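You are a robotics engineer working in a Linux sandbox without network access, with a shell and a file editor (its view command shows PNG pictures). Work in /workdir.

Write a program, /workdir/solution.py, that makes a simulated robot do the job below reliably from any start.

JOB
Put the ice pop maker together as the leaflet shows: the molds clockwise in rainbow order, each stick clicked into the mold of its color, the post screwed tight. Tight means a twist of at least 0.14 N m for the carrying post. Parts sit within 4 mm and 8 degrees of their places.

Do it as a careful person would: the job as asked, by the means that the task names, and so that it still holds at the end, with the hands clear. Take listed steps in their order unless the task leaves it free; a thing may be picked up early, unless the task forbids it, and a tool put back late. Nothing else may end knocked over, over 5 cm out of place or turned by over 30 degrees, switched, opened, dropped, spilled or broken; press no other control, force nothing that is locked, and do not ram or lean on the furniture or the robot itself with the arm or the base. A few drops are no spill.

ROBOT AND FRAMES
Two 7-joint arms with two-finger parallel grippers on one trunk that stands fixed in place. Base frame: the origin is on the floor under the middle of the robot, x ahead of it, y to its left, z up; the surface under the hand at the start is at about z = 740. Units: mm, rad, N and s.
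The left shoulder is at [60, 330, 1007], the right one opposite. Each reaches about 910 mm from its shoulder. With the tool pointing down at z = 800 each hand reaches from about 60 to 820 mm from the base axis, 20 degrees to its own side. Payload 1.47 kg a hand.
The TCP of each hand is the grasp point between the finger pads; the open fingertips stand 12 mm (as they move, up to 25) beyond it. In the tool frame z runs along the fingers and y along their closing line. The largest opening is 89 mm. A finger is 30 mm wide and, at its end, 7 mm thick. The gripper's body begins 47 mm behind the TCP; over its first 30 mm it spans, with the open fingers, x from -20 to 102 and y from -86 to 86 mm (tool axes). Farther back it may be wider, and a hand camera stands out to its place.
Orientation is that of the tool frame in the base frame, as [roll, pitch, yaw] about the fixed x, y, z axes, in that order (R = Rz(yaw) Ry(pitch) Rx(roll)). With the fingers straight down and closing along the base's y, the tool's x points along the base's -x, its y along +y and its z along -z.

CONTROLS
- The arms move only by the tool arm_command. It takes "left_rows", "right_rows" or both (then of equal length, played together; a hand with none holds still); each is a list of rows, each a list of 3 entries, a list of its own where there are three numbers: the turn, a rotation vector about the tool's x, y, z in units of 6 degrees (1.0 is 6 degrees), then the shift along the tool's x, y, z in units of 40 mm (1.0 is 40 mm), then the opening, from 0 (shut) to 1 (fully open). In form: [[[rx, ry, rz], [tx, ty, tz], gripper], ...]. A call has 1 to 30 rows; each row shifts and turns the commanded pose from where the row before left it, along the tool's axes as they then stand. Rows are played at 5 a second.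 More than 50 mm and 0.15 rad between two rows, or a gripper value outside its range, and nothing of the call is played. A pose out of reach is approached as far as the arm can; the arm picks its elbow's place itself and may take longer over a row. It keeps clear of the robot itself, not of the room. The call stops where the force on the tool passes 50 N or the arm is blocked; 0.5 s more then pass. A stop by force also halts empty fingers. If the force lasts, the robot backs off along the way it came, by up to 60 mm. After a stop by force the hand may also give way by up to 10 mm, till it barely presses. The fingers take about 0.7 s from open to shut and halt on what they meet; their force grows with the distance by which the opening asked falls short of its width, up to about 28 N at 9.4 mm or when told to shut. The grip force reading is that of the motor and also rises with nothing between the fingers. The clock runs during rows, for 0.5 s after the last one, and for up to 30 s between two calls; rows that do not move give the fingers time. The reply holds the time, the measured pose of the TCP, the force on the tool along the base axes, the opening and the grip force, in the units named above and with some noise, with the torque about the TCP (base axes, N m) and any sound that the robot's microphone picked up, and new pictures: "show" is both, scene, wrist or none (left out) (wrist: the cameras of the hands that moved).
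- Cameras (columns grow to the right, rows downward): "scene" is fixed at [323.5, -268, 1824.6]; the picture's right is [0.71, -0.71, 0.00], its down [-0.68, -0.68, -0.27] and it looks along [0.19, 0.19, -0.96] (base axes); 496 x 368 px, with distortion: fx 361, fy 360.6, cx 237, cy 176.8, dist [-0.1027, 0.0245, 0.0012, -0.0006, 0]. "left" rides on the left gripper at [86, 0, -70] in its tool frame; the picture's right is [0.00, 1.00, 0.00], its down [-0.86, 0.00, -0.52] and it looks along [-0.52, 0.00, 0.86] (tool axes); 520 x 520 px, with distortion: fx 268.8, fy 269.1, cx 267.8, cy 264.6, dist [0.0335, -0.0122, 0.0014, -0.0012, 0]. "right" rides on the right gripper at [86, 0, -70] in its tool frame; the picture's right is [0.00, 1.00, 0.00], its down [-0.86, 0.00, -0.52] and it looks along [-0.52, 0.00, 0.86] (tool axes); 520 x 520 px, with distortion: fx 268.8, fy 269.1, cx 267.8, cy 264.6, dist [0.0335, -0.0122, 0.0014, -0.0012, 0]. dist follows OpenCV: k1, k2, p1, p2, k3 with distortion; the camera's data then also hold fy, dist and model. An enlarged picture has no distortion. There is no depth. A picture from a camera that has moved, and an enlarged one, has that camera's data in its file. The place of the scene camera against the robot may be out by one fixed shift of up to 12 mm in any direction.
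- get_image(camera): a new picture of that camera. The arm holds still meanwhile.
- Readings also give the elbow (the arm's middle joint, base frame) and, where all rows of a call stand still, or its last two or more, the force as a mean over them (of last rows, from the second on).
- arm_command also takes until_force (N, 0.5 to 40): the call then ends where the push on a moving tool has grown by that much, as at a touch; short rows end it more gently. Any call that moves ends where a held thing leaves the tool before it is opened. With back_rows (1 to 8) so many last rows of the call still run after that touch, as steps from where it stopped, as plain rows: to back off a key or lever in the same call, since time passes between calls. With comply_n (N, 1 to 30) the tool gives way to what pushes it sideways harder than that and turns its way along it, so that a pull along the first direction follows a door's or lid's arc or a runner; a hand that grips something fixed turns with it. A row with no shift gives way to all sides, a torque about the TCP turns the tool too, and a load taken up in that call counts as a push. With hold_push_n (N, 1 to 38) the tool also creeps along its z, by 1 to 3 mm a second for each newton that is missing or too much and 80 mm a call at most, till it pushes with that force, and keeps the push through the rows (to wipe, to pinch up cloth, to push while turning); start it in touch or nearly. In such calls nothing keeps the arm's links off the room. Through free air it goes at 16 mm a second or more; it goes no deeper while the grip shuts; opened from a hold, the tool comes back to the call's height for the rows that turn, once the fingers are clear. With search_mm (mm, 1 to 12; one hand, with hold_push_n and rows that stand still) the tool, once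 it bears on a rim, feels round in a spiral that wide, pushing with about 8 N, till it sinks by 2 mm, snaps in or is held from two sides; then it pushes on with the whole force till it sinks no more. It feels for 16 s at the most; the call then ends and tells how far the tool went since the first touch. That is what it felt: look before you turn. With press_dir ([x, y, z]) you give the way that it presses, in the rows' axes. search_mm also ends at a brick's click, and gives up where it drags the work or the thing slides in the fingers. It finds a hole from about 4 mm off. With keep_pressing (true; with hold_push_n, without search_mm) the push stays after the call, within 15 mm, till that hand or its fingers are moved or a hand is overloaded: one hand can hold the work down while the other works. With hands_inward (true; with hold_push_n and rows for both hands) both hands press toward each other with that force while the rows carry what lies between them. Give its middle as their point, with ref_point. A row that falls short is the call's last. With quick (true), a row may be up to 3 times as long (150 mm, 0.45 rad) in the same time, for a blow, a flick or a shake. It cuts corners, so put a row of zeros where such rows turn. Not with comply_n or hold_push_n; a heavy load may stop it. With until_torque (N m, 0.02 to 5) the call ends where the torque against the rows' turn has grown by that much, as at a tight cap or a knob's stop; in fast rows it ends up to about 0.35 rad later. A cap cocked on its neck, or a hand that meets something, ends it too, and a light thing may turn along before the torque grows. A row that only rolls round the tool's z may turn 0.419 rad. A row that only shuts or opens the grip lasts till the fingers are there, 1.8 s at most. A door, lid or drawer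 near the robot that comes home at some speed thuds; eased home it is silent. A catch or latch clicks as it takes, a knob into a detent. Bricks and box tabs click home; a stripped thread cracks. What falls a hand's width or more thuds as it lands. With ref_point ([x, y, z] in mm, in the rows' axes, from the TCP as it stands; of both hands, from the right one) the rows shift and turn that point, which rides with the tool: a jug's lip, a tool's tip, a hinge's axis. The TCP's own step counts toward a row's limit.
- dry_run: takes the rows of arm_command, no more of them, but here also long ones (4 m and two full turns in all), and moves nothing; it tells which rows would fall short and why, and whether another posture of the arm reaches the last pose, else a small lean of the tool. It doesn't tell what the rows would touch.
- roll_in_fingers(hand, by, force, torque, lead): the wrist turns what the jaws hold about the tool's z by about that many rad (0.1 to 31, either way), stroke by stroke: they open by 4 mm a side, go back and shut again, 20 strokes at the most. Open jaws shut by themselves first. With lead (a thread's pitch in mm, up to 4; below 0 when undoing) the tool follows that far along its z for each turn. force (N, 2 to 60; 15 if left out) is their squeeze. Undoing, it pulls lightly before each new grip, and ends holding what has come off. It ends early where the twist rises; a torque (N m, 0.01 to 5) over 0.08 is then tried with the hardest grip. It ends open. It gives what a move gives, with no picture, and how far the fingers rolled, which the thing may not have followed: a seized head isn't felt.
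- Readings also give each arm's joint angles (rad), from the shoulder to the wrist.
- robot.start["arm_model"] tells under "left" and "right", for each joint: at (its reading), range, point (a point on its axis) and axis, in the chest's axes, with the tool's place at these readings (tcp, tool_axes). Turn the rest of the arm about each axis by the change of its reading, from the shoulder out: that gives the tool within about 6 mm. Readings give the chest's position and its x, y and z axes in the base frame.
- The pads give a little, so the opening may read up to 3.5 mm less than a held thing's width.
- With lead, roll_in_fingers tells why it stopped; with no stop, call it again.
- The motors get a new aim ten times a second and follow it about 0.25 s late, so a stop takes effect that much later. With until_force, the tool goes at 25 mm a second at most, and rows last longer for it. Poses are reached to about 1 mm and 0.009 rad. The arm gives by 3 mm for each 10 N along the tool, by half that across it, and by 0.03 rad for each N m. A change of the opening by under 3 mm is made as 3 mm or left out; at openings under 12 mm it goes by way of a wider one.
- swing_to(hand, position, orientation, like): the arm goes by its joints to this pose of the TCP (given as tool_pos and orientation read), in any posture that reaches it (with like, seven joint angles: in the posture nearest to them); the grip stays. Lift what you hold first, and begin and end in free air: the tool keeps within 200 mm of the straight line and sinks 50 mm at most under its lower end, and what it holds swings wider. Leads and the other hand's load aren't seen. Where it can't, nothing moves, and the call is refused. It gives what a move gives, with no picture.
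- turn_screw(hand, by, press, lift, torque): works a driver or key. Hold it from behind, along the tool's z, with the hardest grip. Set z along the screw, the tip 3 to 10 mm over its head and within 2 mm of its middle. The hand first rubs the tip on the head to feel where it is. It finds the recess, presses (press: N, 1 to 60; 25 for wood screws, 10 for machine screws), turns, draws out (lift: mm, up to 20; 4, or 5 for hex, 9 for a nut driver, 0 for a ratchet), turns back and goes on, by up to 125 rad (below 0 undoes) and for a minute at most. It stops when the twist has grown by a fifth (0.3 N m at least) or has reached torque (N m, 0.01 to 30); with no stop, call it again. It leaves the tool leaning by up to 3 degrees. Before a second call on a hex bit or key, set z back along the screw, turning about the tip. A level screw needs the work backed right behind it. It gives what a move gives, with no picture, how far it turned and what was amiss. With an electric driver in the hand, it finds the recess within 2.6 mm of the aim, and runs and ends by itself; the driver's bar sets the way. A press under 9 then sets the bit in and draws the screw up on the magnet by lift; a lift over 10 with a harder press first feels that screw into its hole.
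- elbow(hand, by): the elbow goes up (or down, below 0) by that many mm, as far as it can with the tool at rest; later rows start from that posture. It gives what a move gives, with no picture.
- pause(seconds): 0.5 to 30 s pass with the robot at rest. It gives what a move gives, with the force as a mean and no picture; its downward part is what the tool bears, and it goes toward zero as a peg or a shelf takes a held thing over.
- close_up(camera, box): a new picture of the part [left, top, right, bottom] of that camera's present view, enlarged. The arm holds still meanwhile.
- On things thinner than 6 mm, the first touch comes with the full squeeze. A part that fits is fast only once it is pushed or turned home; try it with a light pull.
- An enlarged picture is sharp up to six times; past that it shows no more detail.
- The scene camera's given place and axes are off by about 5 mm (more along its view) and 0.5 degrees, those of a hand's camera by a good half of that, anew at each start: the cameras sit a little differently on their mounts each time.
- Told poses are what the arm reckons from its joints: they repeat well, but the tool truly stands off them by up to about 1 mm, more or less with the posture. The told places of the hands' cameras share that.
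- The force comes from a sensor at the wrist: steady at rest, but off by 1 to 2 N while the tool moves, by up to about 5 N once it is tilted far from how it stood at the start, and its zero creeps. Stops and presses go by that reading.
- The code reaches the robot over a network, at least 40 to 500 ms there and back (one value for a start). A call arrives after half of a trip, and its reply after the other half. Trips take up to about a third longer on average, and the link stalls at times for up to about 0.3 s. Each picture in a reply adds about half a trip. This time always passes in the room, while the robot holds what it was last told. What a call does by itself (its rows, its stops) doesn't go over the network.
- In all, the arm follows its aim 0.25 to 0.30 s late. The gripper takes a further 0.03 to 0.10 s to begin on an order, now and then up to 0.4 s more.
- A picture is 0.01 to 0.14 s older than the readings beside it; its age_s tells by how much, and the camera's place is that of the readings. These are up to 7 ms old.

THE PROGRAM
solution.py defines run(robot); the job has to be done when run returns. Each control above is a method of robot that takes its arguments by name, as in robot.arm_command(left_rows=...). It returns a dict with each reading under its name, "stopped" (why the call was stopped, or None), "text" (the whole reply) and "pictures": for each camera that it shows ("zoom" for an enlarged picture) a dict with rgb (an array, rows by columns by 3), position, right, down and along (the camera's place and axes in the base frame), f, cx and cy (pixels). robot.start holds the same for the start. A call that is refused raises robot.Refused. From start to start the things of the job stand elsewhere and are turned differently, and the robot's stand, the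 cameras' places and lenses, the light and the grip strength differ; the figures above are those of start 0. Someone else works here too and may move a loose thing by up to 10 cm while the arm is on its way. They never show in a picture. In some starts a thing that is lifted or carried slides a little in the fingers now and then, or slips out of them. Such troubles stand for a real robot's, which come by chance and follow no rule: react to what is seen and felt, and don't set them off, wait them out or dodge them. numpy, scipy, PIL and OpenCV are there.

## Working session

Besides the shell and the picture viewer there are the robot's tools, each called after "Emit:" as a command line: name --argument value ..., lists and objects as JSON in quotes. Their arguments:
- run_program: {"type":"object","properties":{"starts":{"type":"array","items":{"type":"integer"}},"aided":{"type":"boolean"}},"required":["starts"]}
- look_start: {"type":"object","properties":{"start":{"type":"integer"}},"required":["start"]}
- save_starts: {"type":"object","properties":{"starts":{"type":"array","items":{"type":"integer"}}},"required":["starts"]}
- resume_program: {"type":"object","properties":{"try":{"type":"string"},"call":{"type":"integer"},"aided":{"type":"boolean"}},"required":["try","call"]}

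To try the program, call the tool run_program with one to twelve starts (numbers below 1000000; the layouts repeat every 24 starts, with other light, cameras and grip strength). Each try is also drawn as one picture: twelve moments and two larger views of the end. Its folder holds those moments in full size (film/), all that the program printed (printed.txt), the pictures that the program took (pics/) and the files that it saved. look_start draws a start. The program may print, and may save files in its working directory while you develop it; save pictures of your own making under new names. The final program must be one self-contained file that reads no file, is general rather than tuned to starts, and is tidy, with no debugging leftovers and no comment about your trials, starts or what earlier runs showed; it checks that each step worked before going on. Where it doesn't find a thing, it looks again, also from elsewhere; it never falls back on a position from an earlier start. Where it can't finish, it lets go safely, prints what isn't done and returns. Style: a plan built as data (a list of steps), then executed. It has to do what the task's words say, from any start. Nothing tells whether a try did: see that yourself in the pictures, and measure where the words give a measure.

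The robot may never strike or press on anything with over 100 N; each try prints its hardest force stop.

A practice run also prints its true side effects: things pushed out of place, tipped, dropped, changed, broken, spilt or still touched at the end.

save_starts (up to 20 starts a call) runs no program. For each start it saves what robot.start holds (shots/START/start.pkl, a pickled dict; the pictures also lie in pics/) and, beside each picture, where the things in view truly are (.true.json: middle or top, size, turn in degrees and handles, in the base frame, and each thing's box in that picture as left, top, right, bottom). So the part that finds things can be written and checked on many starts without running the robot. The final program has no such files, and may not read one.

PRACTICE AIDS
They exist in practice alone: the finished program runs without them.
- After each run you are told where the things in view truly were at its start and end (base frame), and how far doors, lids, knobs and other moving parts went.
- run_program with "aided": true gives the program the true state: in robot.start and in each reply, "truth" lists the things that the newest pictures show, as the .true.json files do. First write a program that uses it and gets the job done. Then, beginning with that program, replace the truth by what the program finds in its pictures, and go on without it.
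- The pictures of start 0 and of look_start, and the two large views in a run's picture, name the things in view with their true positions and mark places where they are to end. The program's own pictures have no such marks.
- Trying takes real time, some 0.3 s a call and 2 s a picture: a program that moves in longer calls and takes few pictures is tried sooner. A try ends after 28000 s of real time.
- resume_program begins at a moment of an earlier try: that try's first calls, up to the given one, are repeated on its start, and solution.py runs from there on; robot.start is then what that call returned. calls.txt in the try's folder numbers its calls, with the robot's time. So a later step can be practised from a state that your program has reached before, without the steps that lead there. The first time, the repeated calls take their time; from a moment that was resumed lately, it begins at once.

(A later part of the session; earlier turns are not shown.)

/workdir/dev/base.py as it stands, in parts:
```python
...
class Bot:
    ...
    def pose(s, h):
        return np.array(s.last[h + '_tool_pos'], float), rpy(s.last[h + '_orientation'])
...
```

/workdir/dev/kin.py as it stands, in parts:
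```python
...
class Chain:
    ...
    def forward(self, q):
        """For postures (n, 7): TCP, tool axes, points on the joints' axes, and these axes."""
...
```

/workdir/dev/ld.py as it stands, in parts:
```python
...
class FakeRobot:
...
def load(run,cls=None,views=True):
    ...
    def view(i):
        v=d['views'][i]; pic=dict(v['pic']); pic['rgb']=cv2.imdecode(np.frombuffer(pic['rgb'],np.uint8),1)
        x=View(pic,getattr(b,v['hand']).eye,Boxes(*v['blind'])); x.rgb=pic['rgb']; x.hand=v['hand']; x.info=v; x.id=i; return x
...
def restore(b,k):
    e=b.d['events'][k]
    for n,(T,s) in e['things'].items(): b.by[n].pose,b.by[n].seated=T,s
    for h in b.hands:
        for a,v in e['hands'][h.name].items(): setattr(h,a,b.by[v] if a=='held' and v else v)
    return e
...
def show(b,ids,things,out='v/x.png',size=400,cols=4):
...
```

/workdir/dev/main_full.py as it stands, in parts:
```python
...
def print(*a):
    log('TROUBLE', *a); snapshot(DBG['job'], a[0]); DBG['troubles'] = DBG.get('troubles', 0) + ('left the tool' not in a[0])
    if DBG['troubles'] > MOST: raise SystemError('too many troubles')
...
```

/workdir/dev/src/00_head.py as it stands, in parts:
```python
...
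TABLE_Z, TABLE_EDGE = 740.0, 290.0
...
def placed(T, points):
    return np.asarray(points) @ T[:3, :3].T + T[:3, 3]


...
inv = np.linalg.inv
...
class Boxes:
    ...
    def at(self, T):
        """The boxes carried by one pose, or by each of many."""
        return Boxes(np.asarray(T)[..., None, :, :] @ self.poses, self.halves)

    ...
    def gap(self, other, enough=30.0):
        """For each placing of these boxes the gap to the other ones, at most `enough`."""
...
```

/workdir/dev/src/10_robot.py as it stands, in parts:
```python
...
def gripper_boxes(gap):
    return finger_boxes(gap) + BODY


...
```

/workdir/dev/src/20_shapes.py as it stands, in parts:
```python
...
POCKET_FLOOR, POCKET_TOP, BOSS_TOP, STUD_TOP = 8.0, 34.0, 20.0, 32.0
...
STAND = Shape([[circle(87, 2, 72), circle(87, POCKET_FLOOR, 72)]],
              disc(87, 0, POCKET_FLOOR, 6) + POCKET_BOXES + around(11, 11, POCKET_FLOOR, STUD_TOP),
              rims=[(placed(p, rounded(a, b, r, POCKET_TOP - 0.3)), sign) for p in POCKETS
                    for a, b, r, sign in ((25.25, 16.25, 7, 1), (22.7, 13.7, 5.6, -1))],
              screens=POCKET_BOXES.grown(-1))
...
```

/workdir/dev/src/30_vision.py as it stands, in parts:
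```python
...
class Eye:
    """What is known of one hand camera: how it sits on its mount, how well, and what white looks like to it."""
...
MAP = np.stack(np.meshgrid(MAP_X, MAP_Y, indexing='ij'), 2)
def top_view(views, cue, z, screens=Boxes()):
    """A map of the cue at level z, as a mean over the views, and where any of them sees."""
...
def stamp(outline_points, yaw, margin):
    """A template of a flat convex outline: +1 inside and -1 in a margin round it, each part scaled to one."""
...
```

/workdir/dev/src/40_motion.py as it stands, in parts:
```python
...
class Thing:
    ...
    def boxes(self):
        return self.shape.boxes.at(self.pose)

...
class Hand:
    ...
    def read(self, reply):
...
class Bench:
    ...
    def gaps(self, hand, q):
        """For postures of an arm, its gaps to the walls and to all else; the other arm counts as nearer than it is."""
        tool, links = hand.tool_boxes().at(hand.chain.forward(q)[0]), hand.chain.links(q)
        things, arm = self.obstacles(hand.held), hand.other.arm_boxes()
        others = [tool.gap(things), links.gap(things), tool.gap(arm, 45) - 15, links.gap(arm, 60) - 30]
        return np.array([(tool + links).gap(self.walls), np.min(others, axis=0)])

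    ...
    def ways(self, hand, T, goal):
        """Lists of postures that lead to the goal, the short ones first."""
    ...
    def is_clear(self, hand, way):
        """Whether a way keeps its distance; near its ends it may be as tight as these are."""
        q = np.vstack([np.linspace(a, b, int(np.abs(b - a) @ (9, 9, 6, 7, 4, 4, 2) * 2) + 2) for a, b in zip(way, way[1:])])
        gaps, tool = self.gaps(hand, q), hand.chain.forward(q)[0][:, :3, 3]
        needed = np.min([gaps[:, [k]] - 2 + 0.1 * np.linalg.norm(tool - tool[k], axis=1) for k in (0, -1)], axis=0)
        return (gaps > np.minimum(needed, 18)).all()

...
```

View /workdir/v/x.png

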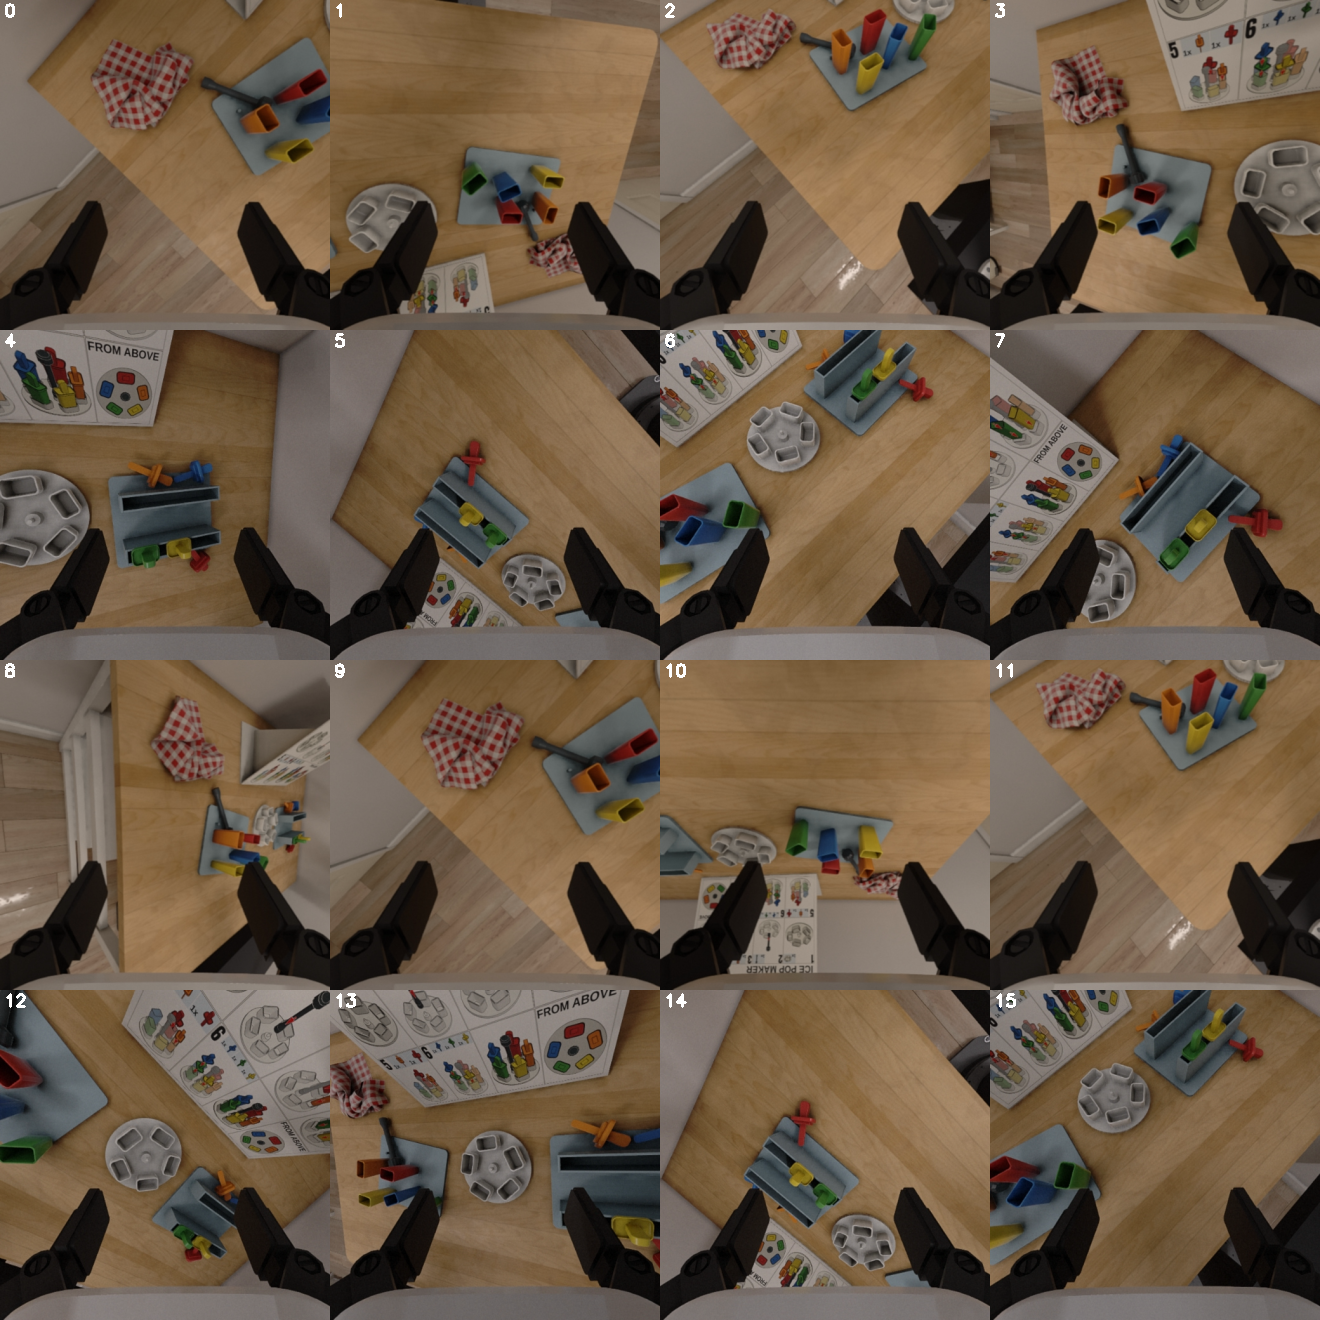

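```bash
cd /workdir && cat > dev/t8.py <<'EOF'
exec(open('dev/ld.py').read())
import os
runs=[os.path.basename(os.path.dirname(p)) for p in sorted(glob.glob('runs/0[12]*/data.pkl')) if p[5:8] in ('015','016','018','019','024','025')]
for r in runs:
    b=load(r)
    for h in b.hands: h.eye=Eye()
    V=[b.view(i) for i in range(8)]
    tr=next(v['truth']['ice pop stand']['centre'] for v in b.d['views'] if v['truth'] and 'ice pop stand' in v['truth'])
    white,_=top_view(V,'white',TABLE_Z+POCKET_FLOOR); wood,_=top_view(V,'wood',TABLE_Z+POCKET_FLOOR)
    out=[]
    for m in (white,white-wood):
        sc=cv2.filter2D(m,-1,stamp(STAND.points,0,16),borderType=cv2.BORDER_CONSTANT)
        d=np.linalg.norm(MAP-tr[:2],axis=2)
        out.append('%.2f vs %.2f'%(sc[d<20].max(),sc[d>60].max()))
    print(r,tr,out,flush=True)
EOF
python3 dev/t8.py
```

```text
015_start1 [575.0, -75.0, 757.0] ['0.78 vs 0.45', '1.58 vs 0.73']
015_start4 [648.0, -117.0, 757.0] ['0.40 vs 0.45', '1.17 vs 0.70']
016_start10 [645.0, 10.0, 757.0] ['0.66 vs 0.37', '1.40 vs 0.70']
016_start11 [538.0, 52.0, 757.0] ['0.73 vs 0.49', '1.58 vs 0.67']
016_start12 [584.0, 44.0, 757.0] ['0.71 vs 0.47', '1.45 vs 0.64']
016_start5 [652.0, 63.0, 757.0] ['0.80 vs 0.48', '1.63 vs 0.72']
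016_start6 [528.0, -35.0, 757.0] ['0.81 vs 0.45', '1.71 vs 0.75']
016_start7 [509.0, 2.0, 757.0] ['0.71 vs 0.45', '1.46 vs 0.72']
016_start8 [635.0, -8.0, 757.0] ['0.81 vs 0.43', '1.65 vs 0.72']
016_start9 [636.0, -101.0, 757.0] ['0.76 vs 0.45', '1.53 vs 0.77']
018_start13 [635.0, -87.0, 757.0] ['0.80 vs 0.49', '1.62 vs 0.69']
018_start8 [635.0, -8.0, 757.0] ['0.81 vs 0.44', '1.66 vs 0.72']
019_start14 [685.0, -29.0, 757.0] ['0.60 vs 0.49', '1.34 vs 0.61']
019_start15 [651.0, 62.0, 757.0] ['0.73 vs 0.45', '1.51 vs 0.69']
019_start16 [519.0, 91.0, 757.0] ['0.84 vs 0.45', '1.72 vs 0.70']
019_start17 [660.0, -114.0, 757.0] ['0.73 vs 0.44', '1.49 vs 0.64']
019_start18 [537.0, -41.0, 757.0] ['0.68 vs 0.44', '1.54 vs 0.73']
019_start19 [658.0, 106.0, 757.0] ['0.74 vs 0.46', '1.54 vs 0.72']
019_start20 [566.0, 69.0, 757.0] ['0.75 vs 0.47', '1.50 vs 0.72']
019_start21 [542.0, -2.0, 757.0] ['0.75 vs 0.37', '1.58 vs 0.64']
024_start16 [519.0, 91.0, 757.0] ['0.81 vs 0.44', '1.68 vs 0.71']
024_start19 [658.0, 106.0, 757.0] ['0.69 vs 0.48', '1.49 vs 0.72']
024_start20 [566.0, 69.0, 757.0] ['0.77 vs 0.47', '1.56 vs 0.75']
024_start22 [585.0, 34.0, 757.0] ['0.82 vs 0.50', '1.66 vs 0.77']
025_start0 [557.0, -66.0, 757.0] ['0.65 vs 0.44', '1.48 vs 0.79']
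025_start2 [613.0, -42.0, 757.0] ['0.84 vs 0.46', '1.68 vs 0.75']
025_start23 [696.0, -43.0, 757.0] ['0.69 vs 0.51', '1.48 vs 0.82']
025_start3 [506.0, 5.0, 757.0] ['0.79 vs 0.44', '1.67 vs 0.80']
025_start4 [648.0, -117.0, 757.0] ['0.42 vs 0.47', '1.24 vs 0.80']
025_start6 [528.0, -35.0, 757.0] ['0.81 vs 0.45', '1.71 vs 0.75']
```

```bash
cd /workdir && grep -h -m1 find_stand runs/0{15,16,18,19,24,25}_*/log.txt | awk '{print $4,$5}' | tr -d "[']" | awk '{print $NF=="" ? $1 : $0}' | tr '\n' ';'; echo; cat > dev/t8.py <<'EOF'
exec(open('dev/ld.py').read())
b=load('025_start2')
show(b,[123,124,125,126,127,128,129,133],[b.by['yellow stick']],size=380)
EOF
python3 dev/t8.py; sed -n 420,430p runs/025_start2/calls.txt; grep -E "#4[4-9][0-9]\]" runs/025_start2/log.txt | cut -c1-200
```

```text
find_stand 0.37;find_stand 0.58;find_stand 0.50;find_stand 0.62;find_stand 0.41;find_stand 0.54;find_stand 0.59;find_stand 0.29;find_stand 0.59;find_stand 0.43;find_stand 0.48;find_stand 0.60;find_stand 0.45;find_stand 0.54;find_stand 0.53;find_stand 0.42;find_stand 0.48;find_stand 0.59;find_stand 0.42;find_stand 0.48;find_stand 0.55;find_stand 0.58;find_stand 0.46;find_stand 0.52;find_stand 0.45;find_stand 0.50;find_stand 0.46;find_stand 0.66;find_stand 0.05;find_stand 0.61;
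420 862.5 s arm_command
421 862.7 s close_up
422 863.0 s close_up
423 866.1 s swing_to
424 868.7 s swing_to
425 871.7 s swing_to
426 871.9 s get_image
427 875.6 s swing_to
428 877.0 s swing_to
429 877.2 s close_up
430 877.5 s close_up
[ 902 #443] stand True [132, 133] [-0.3 -0.5  0. ] [-0.  -0.   0.1] err [ 0.5 -0.1 -0.3] tilt 0/0
[ 902 #443] grip left [132, 133] gap 19.2 score FAIL 0.18 moved [-0. -0.  0.] [0. 0. 0.] err [-17.2 -35.4 -31.9] tilt 0/75
[ 902 #443] TROUBLE click the yellow stick into its mold: the yellow stick is not seen in the left hand
[ 913 #446] PUT DOWN yellow stick
[ 937 #459] located yellow stick err [ 0.3 -0.5 -0.9] tilt 106/106 ['136:0.76', '137:0.86']
[ 944 #462] stand True [138] [ 0.2  0.3 -0. ] [-0.   0.  -0.2] err [ 0.9 -0.1 -0.3] tilt 0/0
[ 944 #462] pick yellow stick left w14 play7 cost0.7 z-22 lean135 tilt 29
[ 965 #470] pass left w20 play6 cost0.0 z26 lean0 [570.    0.2 873.6]
[ 972 #475] grip left [141, 142] gap 14.1 score  0.78 moved [-0.2  0.4  0.6] [-0.1  0.1 -0.6] err [ 0.2 -1.9  0.8] tilt 48/47
[ 984 #483] grip right [143, 144] gap 19.2 score  0.67 moved [ 0.2 -0.7  0.8] [-0.5 -0.1 -0.1] err [ 0.5 -2.9  0.7] tilt 47/47
[ 996 #490] stand True [146, 147] [-0.2 -0.3 -0. ] [0.  0.  0.2] err [ 0.6 -0.1 -0.3] tilt 0/0
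[ 996 #490] grip right [146, 147] gap 20.4 score  0.69 moved [-0.3  1.4 -1.8] [ 1.9  0.4 -0.2] err [ 0.7 -0.4  0.3] tilt 2/0
[ 996 #490] mold at [-0.2  0.4 -0.1] [-0.  0.  0.] err [ 0.1 -0.2 -0.4] tilt 0/0
[1005 #493] stopped arm_command stopped in row 11 (right hand): touch
[1005 #493] lowered 2.2 [-0.1 -0.3  0.7]
[1010 #497] heard: snap [-0.6 -1.1 23.2]
```

View /workdir/v/x.png

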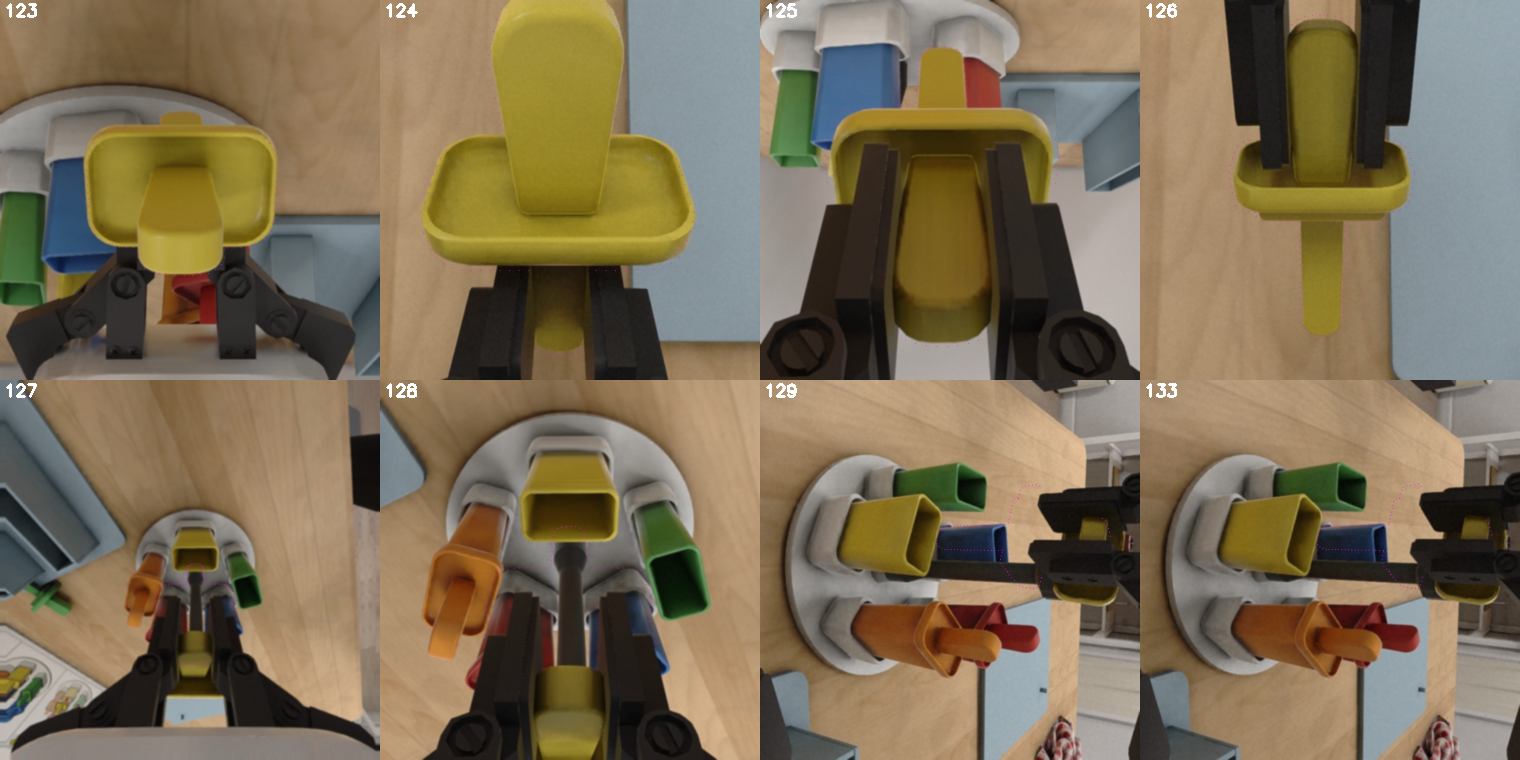

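```bash
cd /workdir && cat > dev/t8.py <<'EOF'
exec(open('dev/ld.py').read())
b=load('025_start2')
e=restore(b,0); print(e['why'])
tr={t[0]:t for t in b.d['trace']}
st=b.by['yellow stick']; L,Rr=b.left,b.right
for n in range(419,429): print(n,tr[n][1],tr[n][2],tr[n][3].round(2),tr[n][4].round(2))
for n in (423,424,425):
    for s in np.linspace(0,1,9):
        ql=tr[n-1][3]+s*(tr[n][3]-tr[n-1][3]); qr=tr[n-1][4]+s*(tr[n][4]-tr[n-1][4])
        Tl=L.chain.forward(ql)[0][0]; Tr=Rr.chain.forward(qr)[0][0]
        P=Tl@inv(L.grip); bx=st.shape.boxes.at(P)
        g={t.name:bx.gap(t.boxes,80)[0] for t in [b.stand]+b.parts if t is not st and t.pose is not None}
        k=min(g,key=g.get)
        print(n,'%.2f'%s,'L',Tl[:3,3],'R',Tr[:3,3],'stick-gripper %.0f'%bx.gap(gripper_boxes(89).at(Tr),80)[0],k,'%.0f'%g[k])
for i in (126,127,128): print(b.d['views'][i]['call'],b.d['views'][i]['truth'].get('yellow stick'))
EOF
python3 dev/t8.py; grep -h -E "grip (left|right)" runs/025_start2/log.txt | cut -c1-150 | awk '{print}' | head -40
```

```text
click the yellow stick into its mold: the yellow stick is not seen in the left hand
419 860.9 arm_command [0.1 0.1 0.1 2.2 0.9 0.9 1.1] [ 0.6  0.3 -0.   2.   1.   0.7 -1.7]
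420 862.5 arm_command [0.1 0.1 0.1 2.2 0.9 0.9 1.1] [ 0.6  0.2 -0.   2.   0.9  0.8 -1.7]
421 862.5 close_up [0.1 0.1 0.1 2.2 0.9 0.9 1.1] [ 0.6  0.2 -0.   2.   0.9  0.8 -1.7]
422 862.5 close_up [0.1 0.1 0.1 2.2 0.9 0.9 1.1] [ 0.6  0.2 -0.   2.   0.9  0.8 -1.7]
423 866.1 swing_to [0.1 0.1 0.1 2.2 0.9 0.9 1.1] [ 0.  -0.4 -0.   2.1 -0.   1.4  0. ]
424 868.7 swing_to [ 0.  -0.2 -0.   1.9  0.   1.4  0. ] [ 0.  -0.4 -0.   2.1 -0.   1.4  0. ]
425 871.7 swing_to [ 0.9  0.6  0.   1.4 -0.   1.2 -1.1] [ 0.  -0.4 -0.   2.1 -0.   1.4  0. ]
426 871.7 get_image [ 0.9  0.6  0.   1.4 -0.   1.2 -1.1] [ 0.  -0.4 -0.   2.1 -0.   1.4  0. ]
427 875.6 swing_to [ 0.9  0.6  0.   1.4 -0.   1.2 -1.1] [-0.4  0.1  0.   1.8  0.8  1.8  2.2]
428 877.0 swing_to [ 0.9  0.6  0.   1.4 -0.   1.2 -1.1] [-0.3  0.5  0.   1.7  0.7  1.8  2.4]
423 0.00 L [505.  159.  896.4] R [504.7  38.7 940.2] stick-gripper 80 stand 80
423 0.12 L [505.  159.  896.4] R [506.4   3.2 961.2] stick-gripper 80 stand 80
423 0.25 L [505.  159.  896.4] R [505.4 -36.1 979.2] stick-gripper 80 stand 80
423 0.38 L [505.  159.  896.4] R [501.4 -78.7 994.7] stick-gripper 80 stand 80
423 0.50 L [505.  159.  896.4] R [ 494.5 -124.4 1008.4] stick-gripper 80 stand 80
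423 0.62 L [505.  159.  896.4] R [ 484.4 -172.5 1020.9] stick-gripper 80 stand 80
423 0.75 L [505.  159.  896.4] R [ 470.5 -222.4 1033.1] stick-gripper 80 stand 80
423 0.88 L [505.  159.  896.4] R [ 452.4 -273.5 1045.8] stick-gripper 80 stand 80
423 1.00 L [505.  159.  896.4] R [ 429.6 -324.7 1059.5] stick-gripper 80 stand 80
424 0.00 L [505.  159.  896.4] R [ 429.6 -324.7 1059.5] stick-gripper 80 stand 80
424 0.12 L [504.4 167.4 920.5] R [ 429.7 -324.6 1059.5] stick-gripper 80 stand 80
424 0.25 L [502.3 179.6 943.6] R [ 429.8 -324.6 1059.5] stick-gripper 80 stand 80
424 0.38 L [499.3 195.8 966.1] R [ 429.8 -324.5 1059.5] stick-gripper 80 stand 80
424 0.50 L [495.4 215.6 988.6] R [ 429.9 -324.5 1059.5] stick-gripper 80 stand 80
424 0.62 L [ 490.9  238.8 1011.6] R [ 430.  -324.4 1059.5] stick-gripper 80 stand 80
424 0.75 L [ 485.3  265.2 1035.7] R [ 430.  -324.4 1059.6] stick-gripper 80 stand 80
424 0.88 L [ 478.5  294.2 1061.5] R [ 430.1 -324.4 1059.6] stick-gripper 80 stand 80
424 1.00 L [ 469.7  325.2 1089.4] R [ 430.2 -324.3 1059.6] stick-gripper 80 stand 80
425 0.00 L [ 469.7  325.2 1089.4] R [ 430.2 -324.3 1059.6] stick-gripper 80 stand 80
425 0.12 L [ 496.1  276.3 1078.7] R [ 430.2 -324.4 1059.6] stick-gripper 80 stand 80
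425 0.25 L [ 515.9  221.7 1065.2] R [ 430.2 -324.4 1059.6] stick-gripper 80 stand 80
425 0.38 L [ 527.9  162.4 1048.8] R [ 430.2 -324.5 1059.6] stick-gripper 80 stand 80
425 0.50 L [ 531.2   99.6 1029.7] R [ 430.2 -324.5 1059.6] stick-gripper 80 stand 80
425 0.62 L [ 525.    34.9 1008. ] R [ 430.2 -324.6 1059.6] stick-gripper 80 stand 80
425 0.75 L [508.9 -30.  983.7] R [ 430.2 -324.6 1059.6] stick-gripper 80 red stick 30
425 0.88 L [482.7 -93.5 957. ] R [ 430.2 -324.7 1059.6] stick-gripper 80 post -8
425 1.00 L [ 446.6 -153.8  928.1] R [ 430.2 -324.8 1059.6] stick-gripper 80 yellow mold 9
422 {'name': 'yellow stick', 'centre': [505.0, 131.0, 864.0], 'size': [51.0, 33.0, 99.0], 'yaw': -180.0, 'tilt': 40, 'foot_top_z': [816.0, 913.0]}
426 {'name': 'yellow stick', 'centre': [465.0, -118.0, 919.0], 'size': [51.0, 33.0, 99.0], 'yaw': -27.0, 'tilt': 75, 'foot_top_z': [890.0, 948.0]}
429 {'name': 'yellow stick', 'centre': [465.0, -118.0, 918.0], 'size': [51.0, 33.0, 99.0], 'yaw': -27.0, 'tilt': 75, 'foot_top_z': [890.0, 947.0]}
[ 178 #72] grip left [26, 27] gap 13.5 score  0.48 moved [-0.4 -0.3 -0.8] [-0.4  0.2 -0.1] err [-0.1 -0.2  0.1] tilt 46/47
[ 191 #80] grip right [28, 29] gap 31.5 score  0.78 moved [ 0.2 -0.9 -0.1] [ 0.4 -0.1 -0.1] err [ 0.5 -0.8 -0.7] tilt 46/46
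[ 215 #94] grip right [33, 34] gap 31.5 score  0.79 moved [ 0.3 -0.1  0.4] [ 0.  -0.4  0. ] err [0.3 0.5 0.1] tilt 0/0
[ 386 #143] grip left [41, 42] gap 45.6 score  0.80 moved [ 0.3  1.  -1. ] [ 0.3 -0.4  0.5] err [-0.5 -0.8 -0.2] tilt 1/0
[ 440 #171] grip left [50, 51] gap 45.6 score  0.71 moved [0.2 1.2 0.2] [ 0.5 -0.3 -0.6] err [ 0.3  0.6 -0.2] tilt 0/0
[ 488 #198] grip left [58, 59] gap 43.5 score  0.72 moved [-0.   0.6  0.5] [-0.1  0.4 -0.3] err [0.2 0.  1.3] tilt 25/25
[ 501 #206] grip right [60, 61] gap 45.6 score  0.70 moved [-0.1 -0.6 -1. ] [-0.3  0.1  0. ] err [0.1 0.1 0.1] tilt 24/25
[ 515 #214] grip right [63, 64] gap 45.6 score  0.74 moved [-0.  -0.2 -0.5] [ 0.1 -0.1  0.1] err [-0.2 -0.3 -0.6] tilt 0/1
[ 559 #240] grip left [72, 73] gap 45.6 score  0.75 moved [-0.2  0.4 -0.8] [ 0.1 -0.2 -0.1] err [ 0.4  0.1 -0.3] tilt 0/0
[ 602 #266] grip left [80, 81] gap 43.5 score  0.64 moved [ 0.1  1.2 -1.2] [ 0.3  0.6 -0.1] err [-0.   0.3 -0.7] tilt 25/25
[ 614 #274] grip right [82, 83] gap 45.6 score  0.67 moved [-0.1  0.3  0.1] [-0.3  0.  -0. ] err [ 0.2  0.8 -0.7] tilt 25/25
[ 622 #280] grip right [85, 86] gap 45.6 score  0.69 moved [ 0.4 -0.   0.1] [-0.  -0.3 -0.1] err [ 0.3 -0.3 -0.4] tilt 0/0
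[ 671 #307] grip right [93, 94] gap 13.5 score  0.83 moved [-0.1  0.3  0.4] [-0.6 -0.2 -0.5] err [0.1 0.8 1.2] tilt 45/44
[ 683 #315] grip left [95, 96] gap 19.2 score  0.65 moved [-0.2  0.1 -0.4] [ 0.2 -0.1 -0.5] err [0.3 0.2 0.9] tilt 45/44
[ 692 #322] grip left [98, 99] gap 20.4 score  0.63 moved [ 0.6  1.3 -0.5] [ 2.  -0.4  1. ] err [-0.9 -0.3  0.7] tilt 2/0
[ 746 #354] grip right [106, 107] gap 8.4 score  0.71 moved [ 0.6  0.  -0.7] [-0.3 -3.7 -0.4] err [ 1.5 -1.2  0.5] tilt 130/125
[ 758 #362] grip left [108, 109] gap 14.1 score  0.62 moved [-0.6 -0.2 -0.6] [-0.1 -0.4 -0. ] err [ 1.1 -1.   1. ] tilt 129/125
[ 771 #368] grip left [110, 111] gap 14.1 score  0.71 moved [-0.5 -0.8  0.3] [-4.  -0.3 -0.4] err [-0.6 -0.2  0.7] tilt 62/63
[ 783 #376] grip right [112, 113] gap 19.2 score  0.73 moved [-0.9  0.9 -2.1] [-0.7  1.1  0.6] err [ 1.1  0.5 -1.1] tilt 63/63
[ 796 #383] grip right [115, 116] gap 19.2 score  0.65 moved [-0.3 -1.2  1.5] [0.3 0.2 1.3] err [-0.3 -1.6 -0.2] tilt 0/1
[ 850 #414] grip right [123, 124] gap 14.1 score  0.84 moved [ 0.  -0.8  0.4] [-0.  -0.   0.1] err [-0.1  0.4  0.8] tilt 40/40
[ 862 #422] grip left [125, 126] gap 18.9 score  0.66 moved [0.1 0.2 0.2] [0.4 0.  0.2] err [-0.1  0.4  1. ] tilt 41/40
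[ 877 #430] grip left [128, 129] gap 19.2 score FAIL 0.18 moved [-0. -0.  0.] [0. 0. 0.] err [-17.9 -34.9 -31.3] tilt 0/75
[ 902 #443] grip left [132, 133] gap 19.2 score FAIL 0.18 moved [-0. -0.  0.] [0. 0. 0.] err [-17.2 -35.4 -31.9] tilt 0/75
[ 972 #475] grip left [141, 142] gap 14.1 score  0.78 moved [-0.2  0.4  0.6] [-0.1  0.1 -0.6] err [ 0.2 -1.9  0.8] tilt 48/47
[ 984 #483] grip right [143, 144] gap 19.2 score  0.67 moved [ 0.2 -0.7  0.8] [-0.5 -0.1 -0.1] err [ 0.5 -2.9  0.7] tilt 47/47
[ 996 #490] grip right [146, 147] gap 20.4 score  0.69 moved [-0.3  1.4 -1.8] [ 1.9  0.4 -0.2] err [ 0.7 -0.4  0.3] tilt 2/0
[1054 #524] grip right [154, 155] gap 19.2 score  0.77 moved [-0.1 -0.2 -0.1] [ 0.  -0.  -0.2] err [-0.  -0.8 -0. ] tilt 115/116
[1066 #532] grip left [156, 157] gap 14.1 score  0.82 moved [-0.4  0.3  0.4] [ 0.3  0.1 -0.1] err [ 0.5 -1.1  0. ] tilt 116/116
[1077 #538] grip left [158, 159] gap 14.1 score  0.72 moved [-0.  -1.4  0.2] [-0.1  0.1 -0.2] err [-0.5 -1.8 -0.5] tilt 72/72
[1089 #546] grip right [160, 161] gap 19.2 score  0.65 moved [-0.   2.6 -3.7] [ 0.4 -0.1 -0.1] err [0.4 2.7 0.8] tilt 72/72
[1104 #555] grip right [163, 164] gap 19.2 score  0.67 moved [ 0.3 -1.7  2. ] [-0.6 -0.1 -0.2] err [ 0.3 -0.  -0.7] tilt 1/0
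[1157 #585] grip right [171, 172] gap 14.1 score  0.76 moved [-0.1  0.4  0.9] [ 0.1 -0.3  0.4] err [0.5 0.8 0.6] tilt 45/45
[1169 #593] grip left [173, 174] gap 18.9 score  0.58 moved [ 0.  -0.7 -0.4] [ 0.3  0.1 -0.2] err [ 0.8  0.9 -0.4] tilt 46/45
[1185 #600] grip left [176, 177] gap 20.1 score  0.64 moved [ 0.1  1.1 -0.4] [-1.4 -0.1  0.1] err [-0.2  0.  -0. ] tilt 2/1
```

```bash
cd /workdir && cat > dev/t8.py <<'EOF'
exec(open('dev/ld.py').read())
b=load('025_start2')
e=restore(b,0)
tr={t[0]:t for t in b.d['trace']}
st=b.by['yellow stick']; L,Rr=b.left,b.right
L.joints=tr[423][3]; Rr.joints=tr[423][4]
for h in b.hands: h.pose=h.chain.forward(h.joints)[0][0]
Rr.gap=89; st.pose=L.pose@inv(L.grip)
way=[tr[n][3] for n in (423,424,425)]
print(b.is_clear(L,way))
q=np.vstack([np.linspace(a, c, int(np.abs(c - a) @ (9, 9, 6, 7, 4, 4, 2) * 2) + 2) for a, c in zip(way, way[1:])])
print(b.gaps(L,q).round(0))
T=L.chain.forward(way[-1])[0][0]
W=b.ways(L,T,way[-1])
for w in W:
    if b.is_clear(L,w): print([L.chain.forward(x)[0][0][:3,3].round() for x in w]); break
for v in (126,127): print({k:(None if T is None else T[:3,3].round()) for k,T in b.d['views'][v]['things'].items()})
EOF
python3 dev/t8.py; grep -E "#4[0-3][0-9]\]" runs/025_start2/log.txt | cut -c1-100 | head -3
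```

```text
True
[[ 30.  30.  30.  30.  30.  30.  30.  30.  30.  30.  30.  30.  30.  30.  30.  30.  30.  30.  30.  30.  30.  30.  30.  30.  30.  30.  30.  30.  30.  30.  30.  30.  30.
   30.  30.  30.  30.  30.  30.  30.  30.  30.  30.  30.  30.  30.  30.  30.  30.  30.  30.  30.  30.  30.  30.  30.  30.  30.  30.  30.  30.  30.  30.  30.  30.  30.
   30.  30.  30.  30.  30.  30.  30.  30.]
 [ 30.  30.  30.  30.  30.  30.  30.  30.  30.  30.  30.  30.  30.  30.  30.  30.  30.  30.  30.  30.  30.  30.  30.  30.  30.  30.  30.  30.  30.  30.  30.  30.  30.
   30.  30.  30.  30.  30.  30.  30.  30.  30.  30.  30.  30.  30.  30.  30.  30.  30.  30.  30.  30.  30.  30.  30.  30.  30.  30.  30.  30.  30.  30.  19.  12.   9.
   11.  -1. -11. -11.  -6.  -1.  -6. -17.]]
[array([505., 159., 896.]), array([ 470.,  325., 1010.]), array([ 447., -154.,  928.])]
{'stand': array([ 471., -100.,  740.]), 'post': array([ 471., -100.,  834.]), 'red mold': array([522., -72., 788.]), 'orange mold': array([ 514., -140.,  788.]), 'yellow mold': array([ 446., -154.,  788.]), 'green mold': array([412., -93., 788.]), 'blue mold': array([459., -42., 788.]), 'red stick': array([522., -72., 822.]), 'orange stick': array([ 514., -140.,  822.]), 'yellow stick': array([505., 131., 865.]), 'green stick': array([ 703., -167.,  757.]), 'blue stick': array([ 764., -343.,  757.])}
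{'stand': array([ 471., -100.,  740.]), 'post': array([ 471., -100.,  834.]), 'red mold': array([522., -72., 788.]), 'orange mold': array([ 514., -140.,  788.]), 'yellow mold': array([ 446., -154.,  788.]), 'green mold': array([412., -93., 788.]), 'blue mold': array([459., -42., 788.]), 'red stick': array([522., -72., 822.]), 'orange stick': array([ 514., -140.,  822.]), 'yellow stick': array([ 447., -153.,  887.]), 'green stick': array([ 703., -167.,  757.]), 'blue stick': array([ 764., -343.,  757.])}
[ 827 #401] located yellow stick err [-0.9 -0.3 -0.5] tilt 90/90 ['119:0.82', '120:0.87']
[ 827 #401] pick yellow stick right w14 play7 cost2.7 z-22 lean80 tilt 10
[ 840 #408] pass right w20 play6 cost0.0 z26 lean0 [505.  130.9 865.1]
```

```bash
cd /workdir && cat > dev/t8.py <<'EOF'
exec(open('dev/ld.py').read())
b=load('025_start4')
tr={t[0]:t for t in b.d['trace']}
for k,e in enumerate(b.d['events']): print(k,e['call'],e['why'][-50:])
for k,rng in ((3,range(358,363)),(4,range(402,407))):
  e=restore(b,k)
  st=b.by['blue mold']; H=b.right
  for n in rng:
    if n not in tr or tr[n][2]!='swing_to': continue
    p=max(m for m in tr if m<n)
    if np.abs(tr[n][4]-tr[p][4]).max()<0.02: continue
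    out=[]
    for s in np.linspace(0,1,41):
        q=tr[p][4]+s*(tr[n][4]-tr[p][4]); T=H.chain.forward(q)[0][0]
        bx=st.shape.boxes.at(T@inv(H.grip))
        g={t.name:bx.gap(t.boxes,80)[0] for t in [b.stand]+b.parts if t is not st and t.pose is not None}
        kk=min(g,key=g.get); out.append((round(g[kk]),kk,s))
    print(n,min(out),T[:3,3])
for v in b.d['views']:
    t=v['truth'] or {}
    if 330<v['call']<450 and 'blue mold' in t: 
        c=np.array(t['blue mold']['centre']); print(v['call'],v['hand'],c,'in tool',placed(inv(v['tool']),c))
EOF
python3 dev/t8.py
```

```text
0 18 hings: the right camera cannot get round the stand
1 38 hings: the right camera cannot get round the stand
2 241  mold in its pocket: the stand is not where it was
3 364  its pocket: the blue mold has slid in the fingers
4 408  its pocket: the blue mold has slid in the fingers
359 (26, 'post', np.float64(1.0)) [475.  -42.8 965.3]
360 (13, 'green mold', np.float64(0.925)) [474.3 -43.7 904.4]
403 (80, 'stand', np.float64(0.0)) [ 571.9  -35.4 1147.8]
404 (13, 'green mold', np.float64(0.9750000000000001)) [475.1 -40.9 906.3]
332 left [592.  67. 770.] in tool [-62.8  22.8 169. ]
333 left [592.  67. 770.] in tool [-62.8  22.8 169. ]
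335 left [592.  67. 770.] in tool [ -6.7   7.8 143.6]
337 left [592.  67. 770.] in tool [ -4.2  -6.7 144.3]
340 left [592.  67. 770.] in tool [-10.8  -1.   80.7]
342 left [592.  67. 770.] in tool [-10.5  -0.9   9.7]
348 left [506. 148. 859.] in tool [-10.7  -0.5   9.8]
349 right [506. 148. 859.] in tool [ -0.8  -0.4 146.3]
356 left [505. 150. 859.] in tool [-11.6  -0.2 107.7]
357 right [505. 150. 859.] in tool [-0.7  0.4 47.9]
361 right [475. -44. 865.] in tool [-1.1  0.2 39.8]
363 right [475. -44. 865.] in tool [-1.2 -0.1 40.4]
364 left [475. -44. 865.] in tool [ 42.7  -1.1 160.4]
369 left [ 468. -325.  969.] in tool [-42.1 294.2 146.9]
375 left [570.  11. 940.] in tool [ -0.   -0.1 120.1]
376 right [570.  11. 940.] in tool [-1.4 -0.4 41.8]
383 left [570.  11. 941.] in tool [ 0.2  0.4 21.9]
384 right [570.  11. 941.] in tool [ -1.8  -1.8 141.7]
392 left [571.  12. 939.] in tool [-0.6 -0.2 21.9]
393 right [571.  12. 939.] in tool [  1.6  -0.1 146. ]
400 left [571.  13. 939.] in tool [ -0.7   0.2 121.2]
401 right [571.  13. 939.] in tool [-0.9 -1.  48.3]
405 right [475. -40. 871.] in tool [ 0.5  0.2 35.3]
407 right [475. -40. 871.] in tool [ 0.8  0.2 35.1]
408 left [475. -40. 871.] in tool [ 49.1  -0.3 159.7]
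419 right [ 412. -383.  752.] in tool [ -0.7  18.8 154.2]
420 right [ 412. -383.  752.] in tool [ -0.7  18.8 154.2]
422 right [ 412. -383.  752.] in tool [-14.5  12.3 147.6]
424 right [ 412. -383.  752.] in tool [ -7.9  -4.9 145.7]
426 right [ 412. -383.  752.] in tool [  22.3 -281.1  207.4]
430 right [ 412. -383.  752.] in tool [-8.2  0.4 86.7]
432 right [ 412. -383.  752.] in tool [-7.9  0.2 17.6]
439 left [577. 128. 866.] in tool [ -0.4  -1.7 140.2]
440 right [577. 128. 866.] in tool [-15.   -0.1  18.1]
447 left [577. 127. 866.] in tool [ 0.7  0.5 45.3]
448 right [577. 127. 866.] in tool [-14.6  -0.5 116.6]
```

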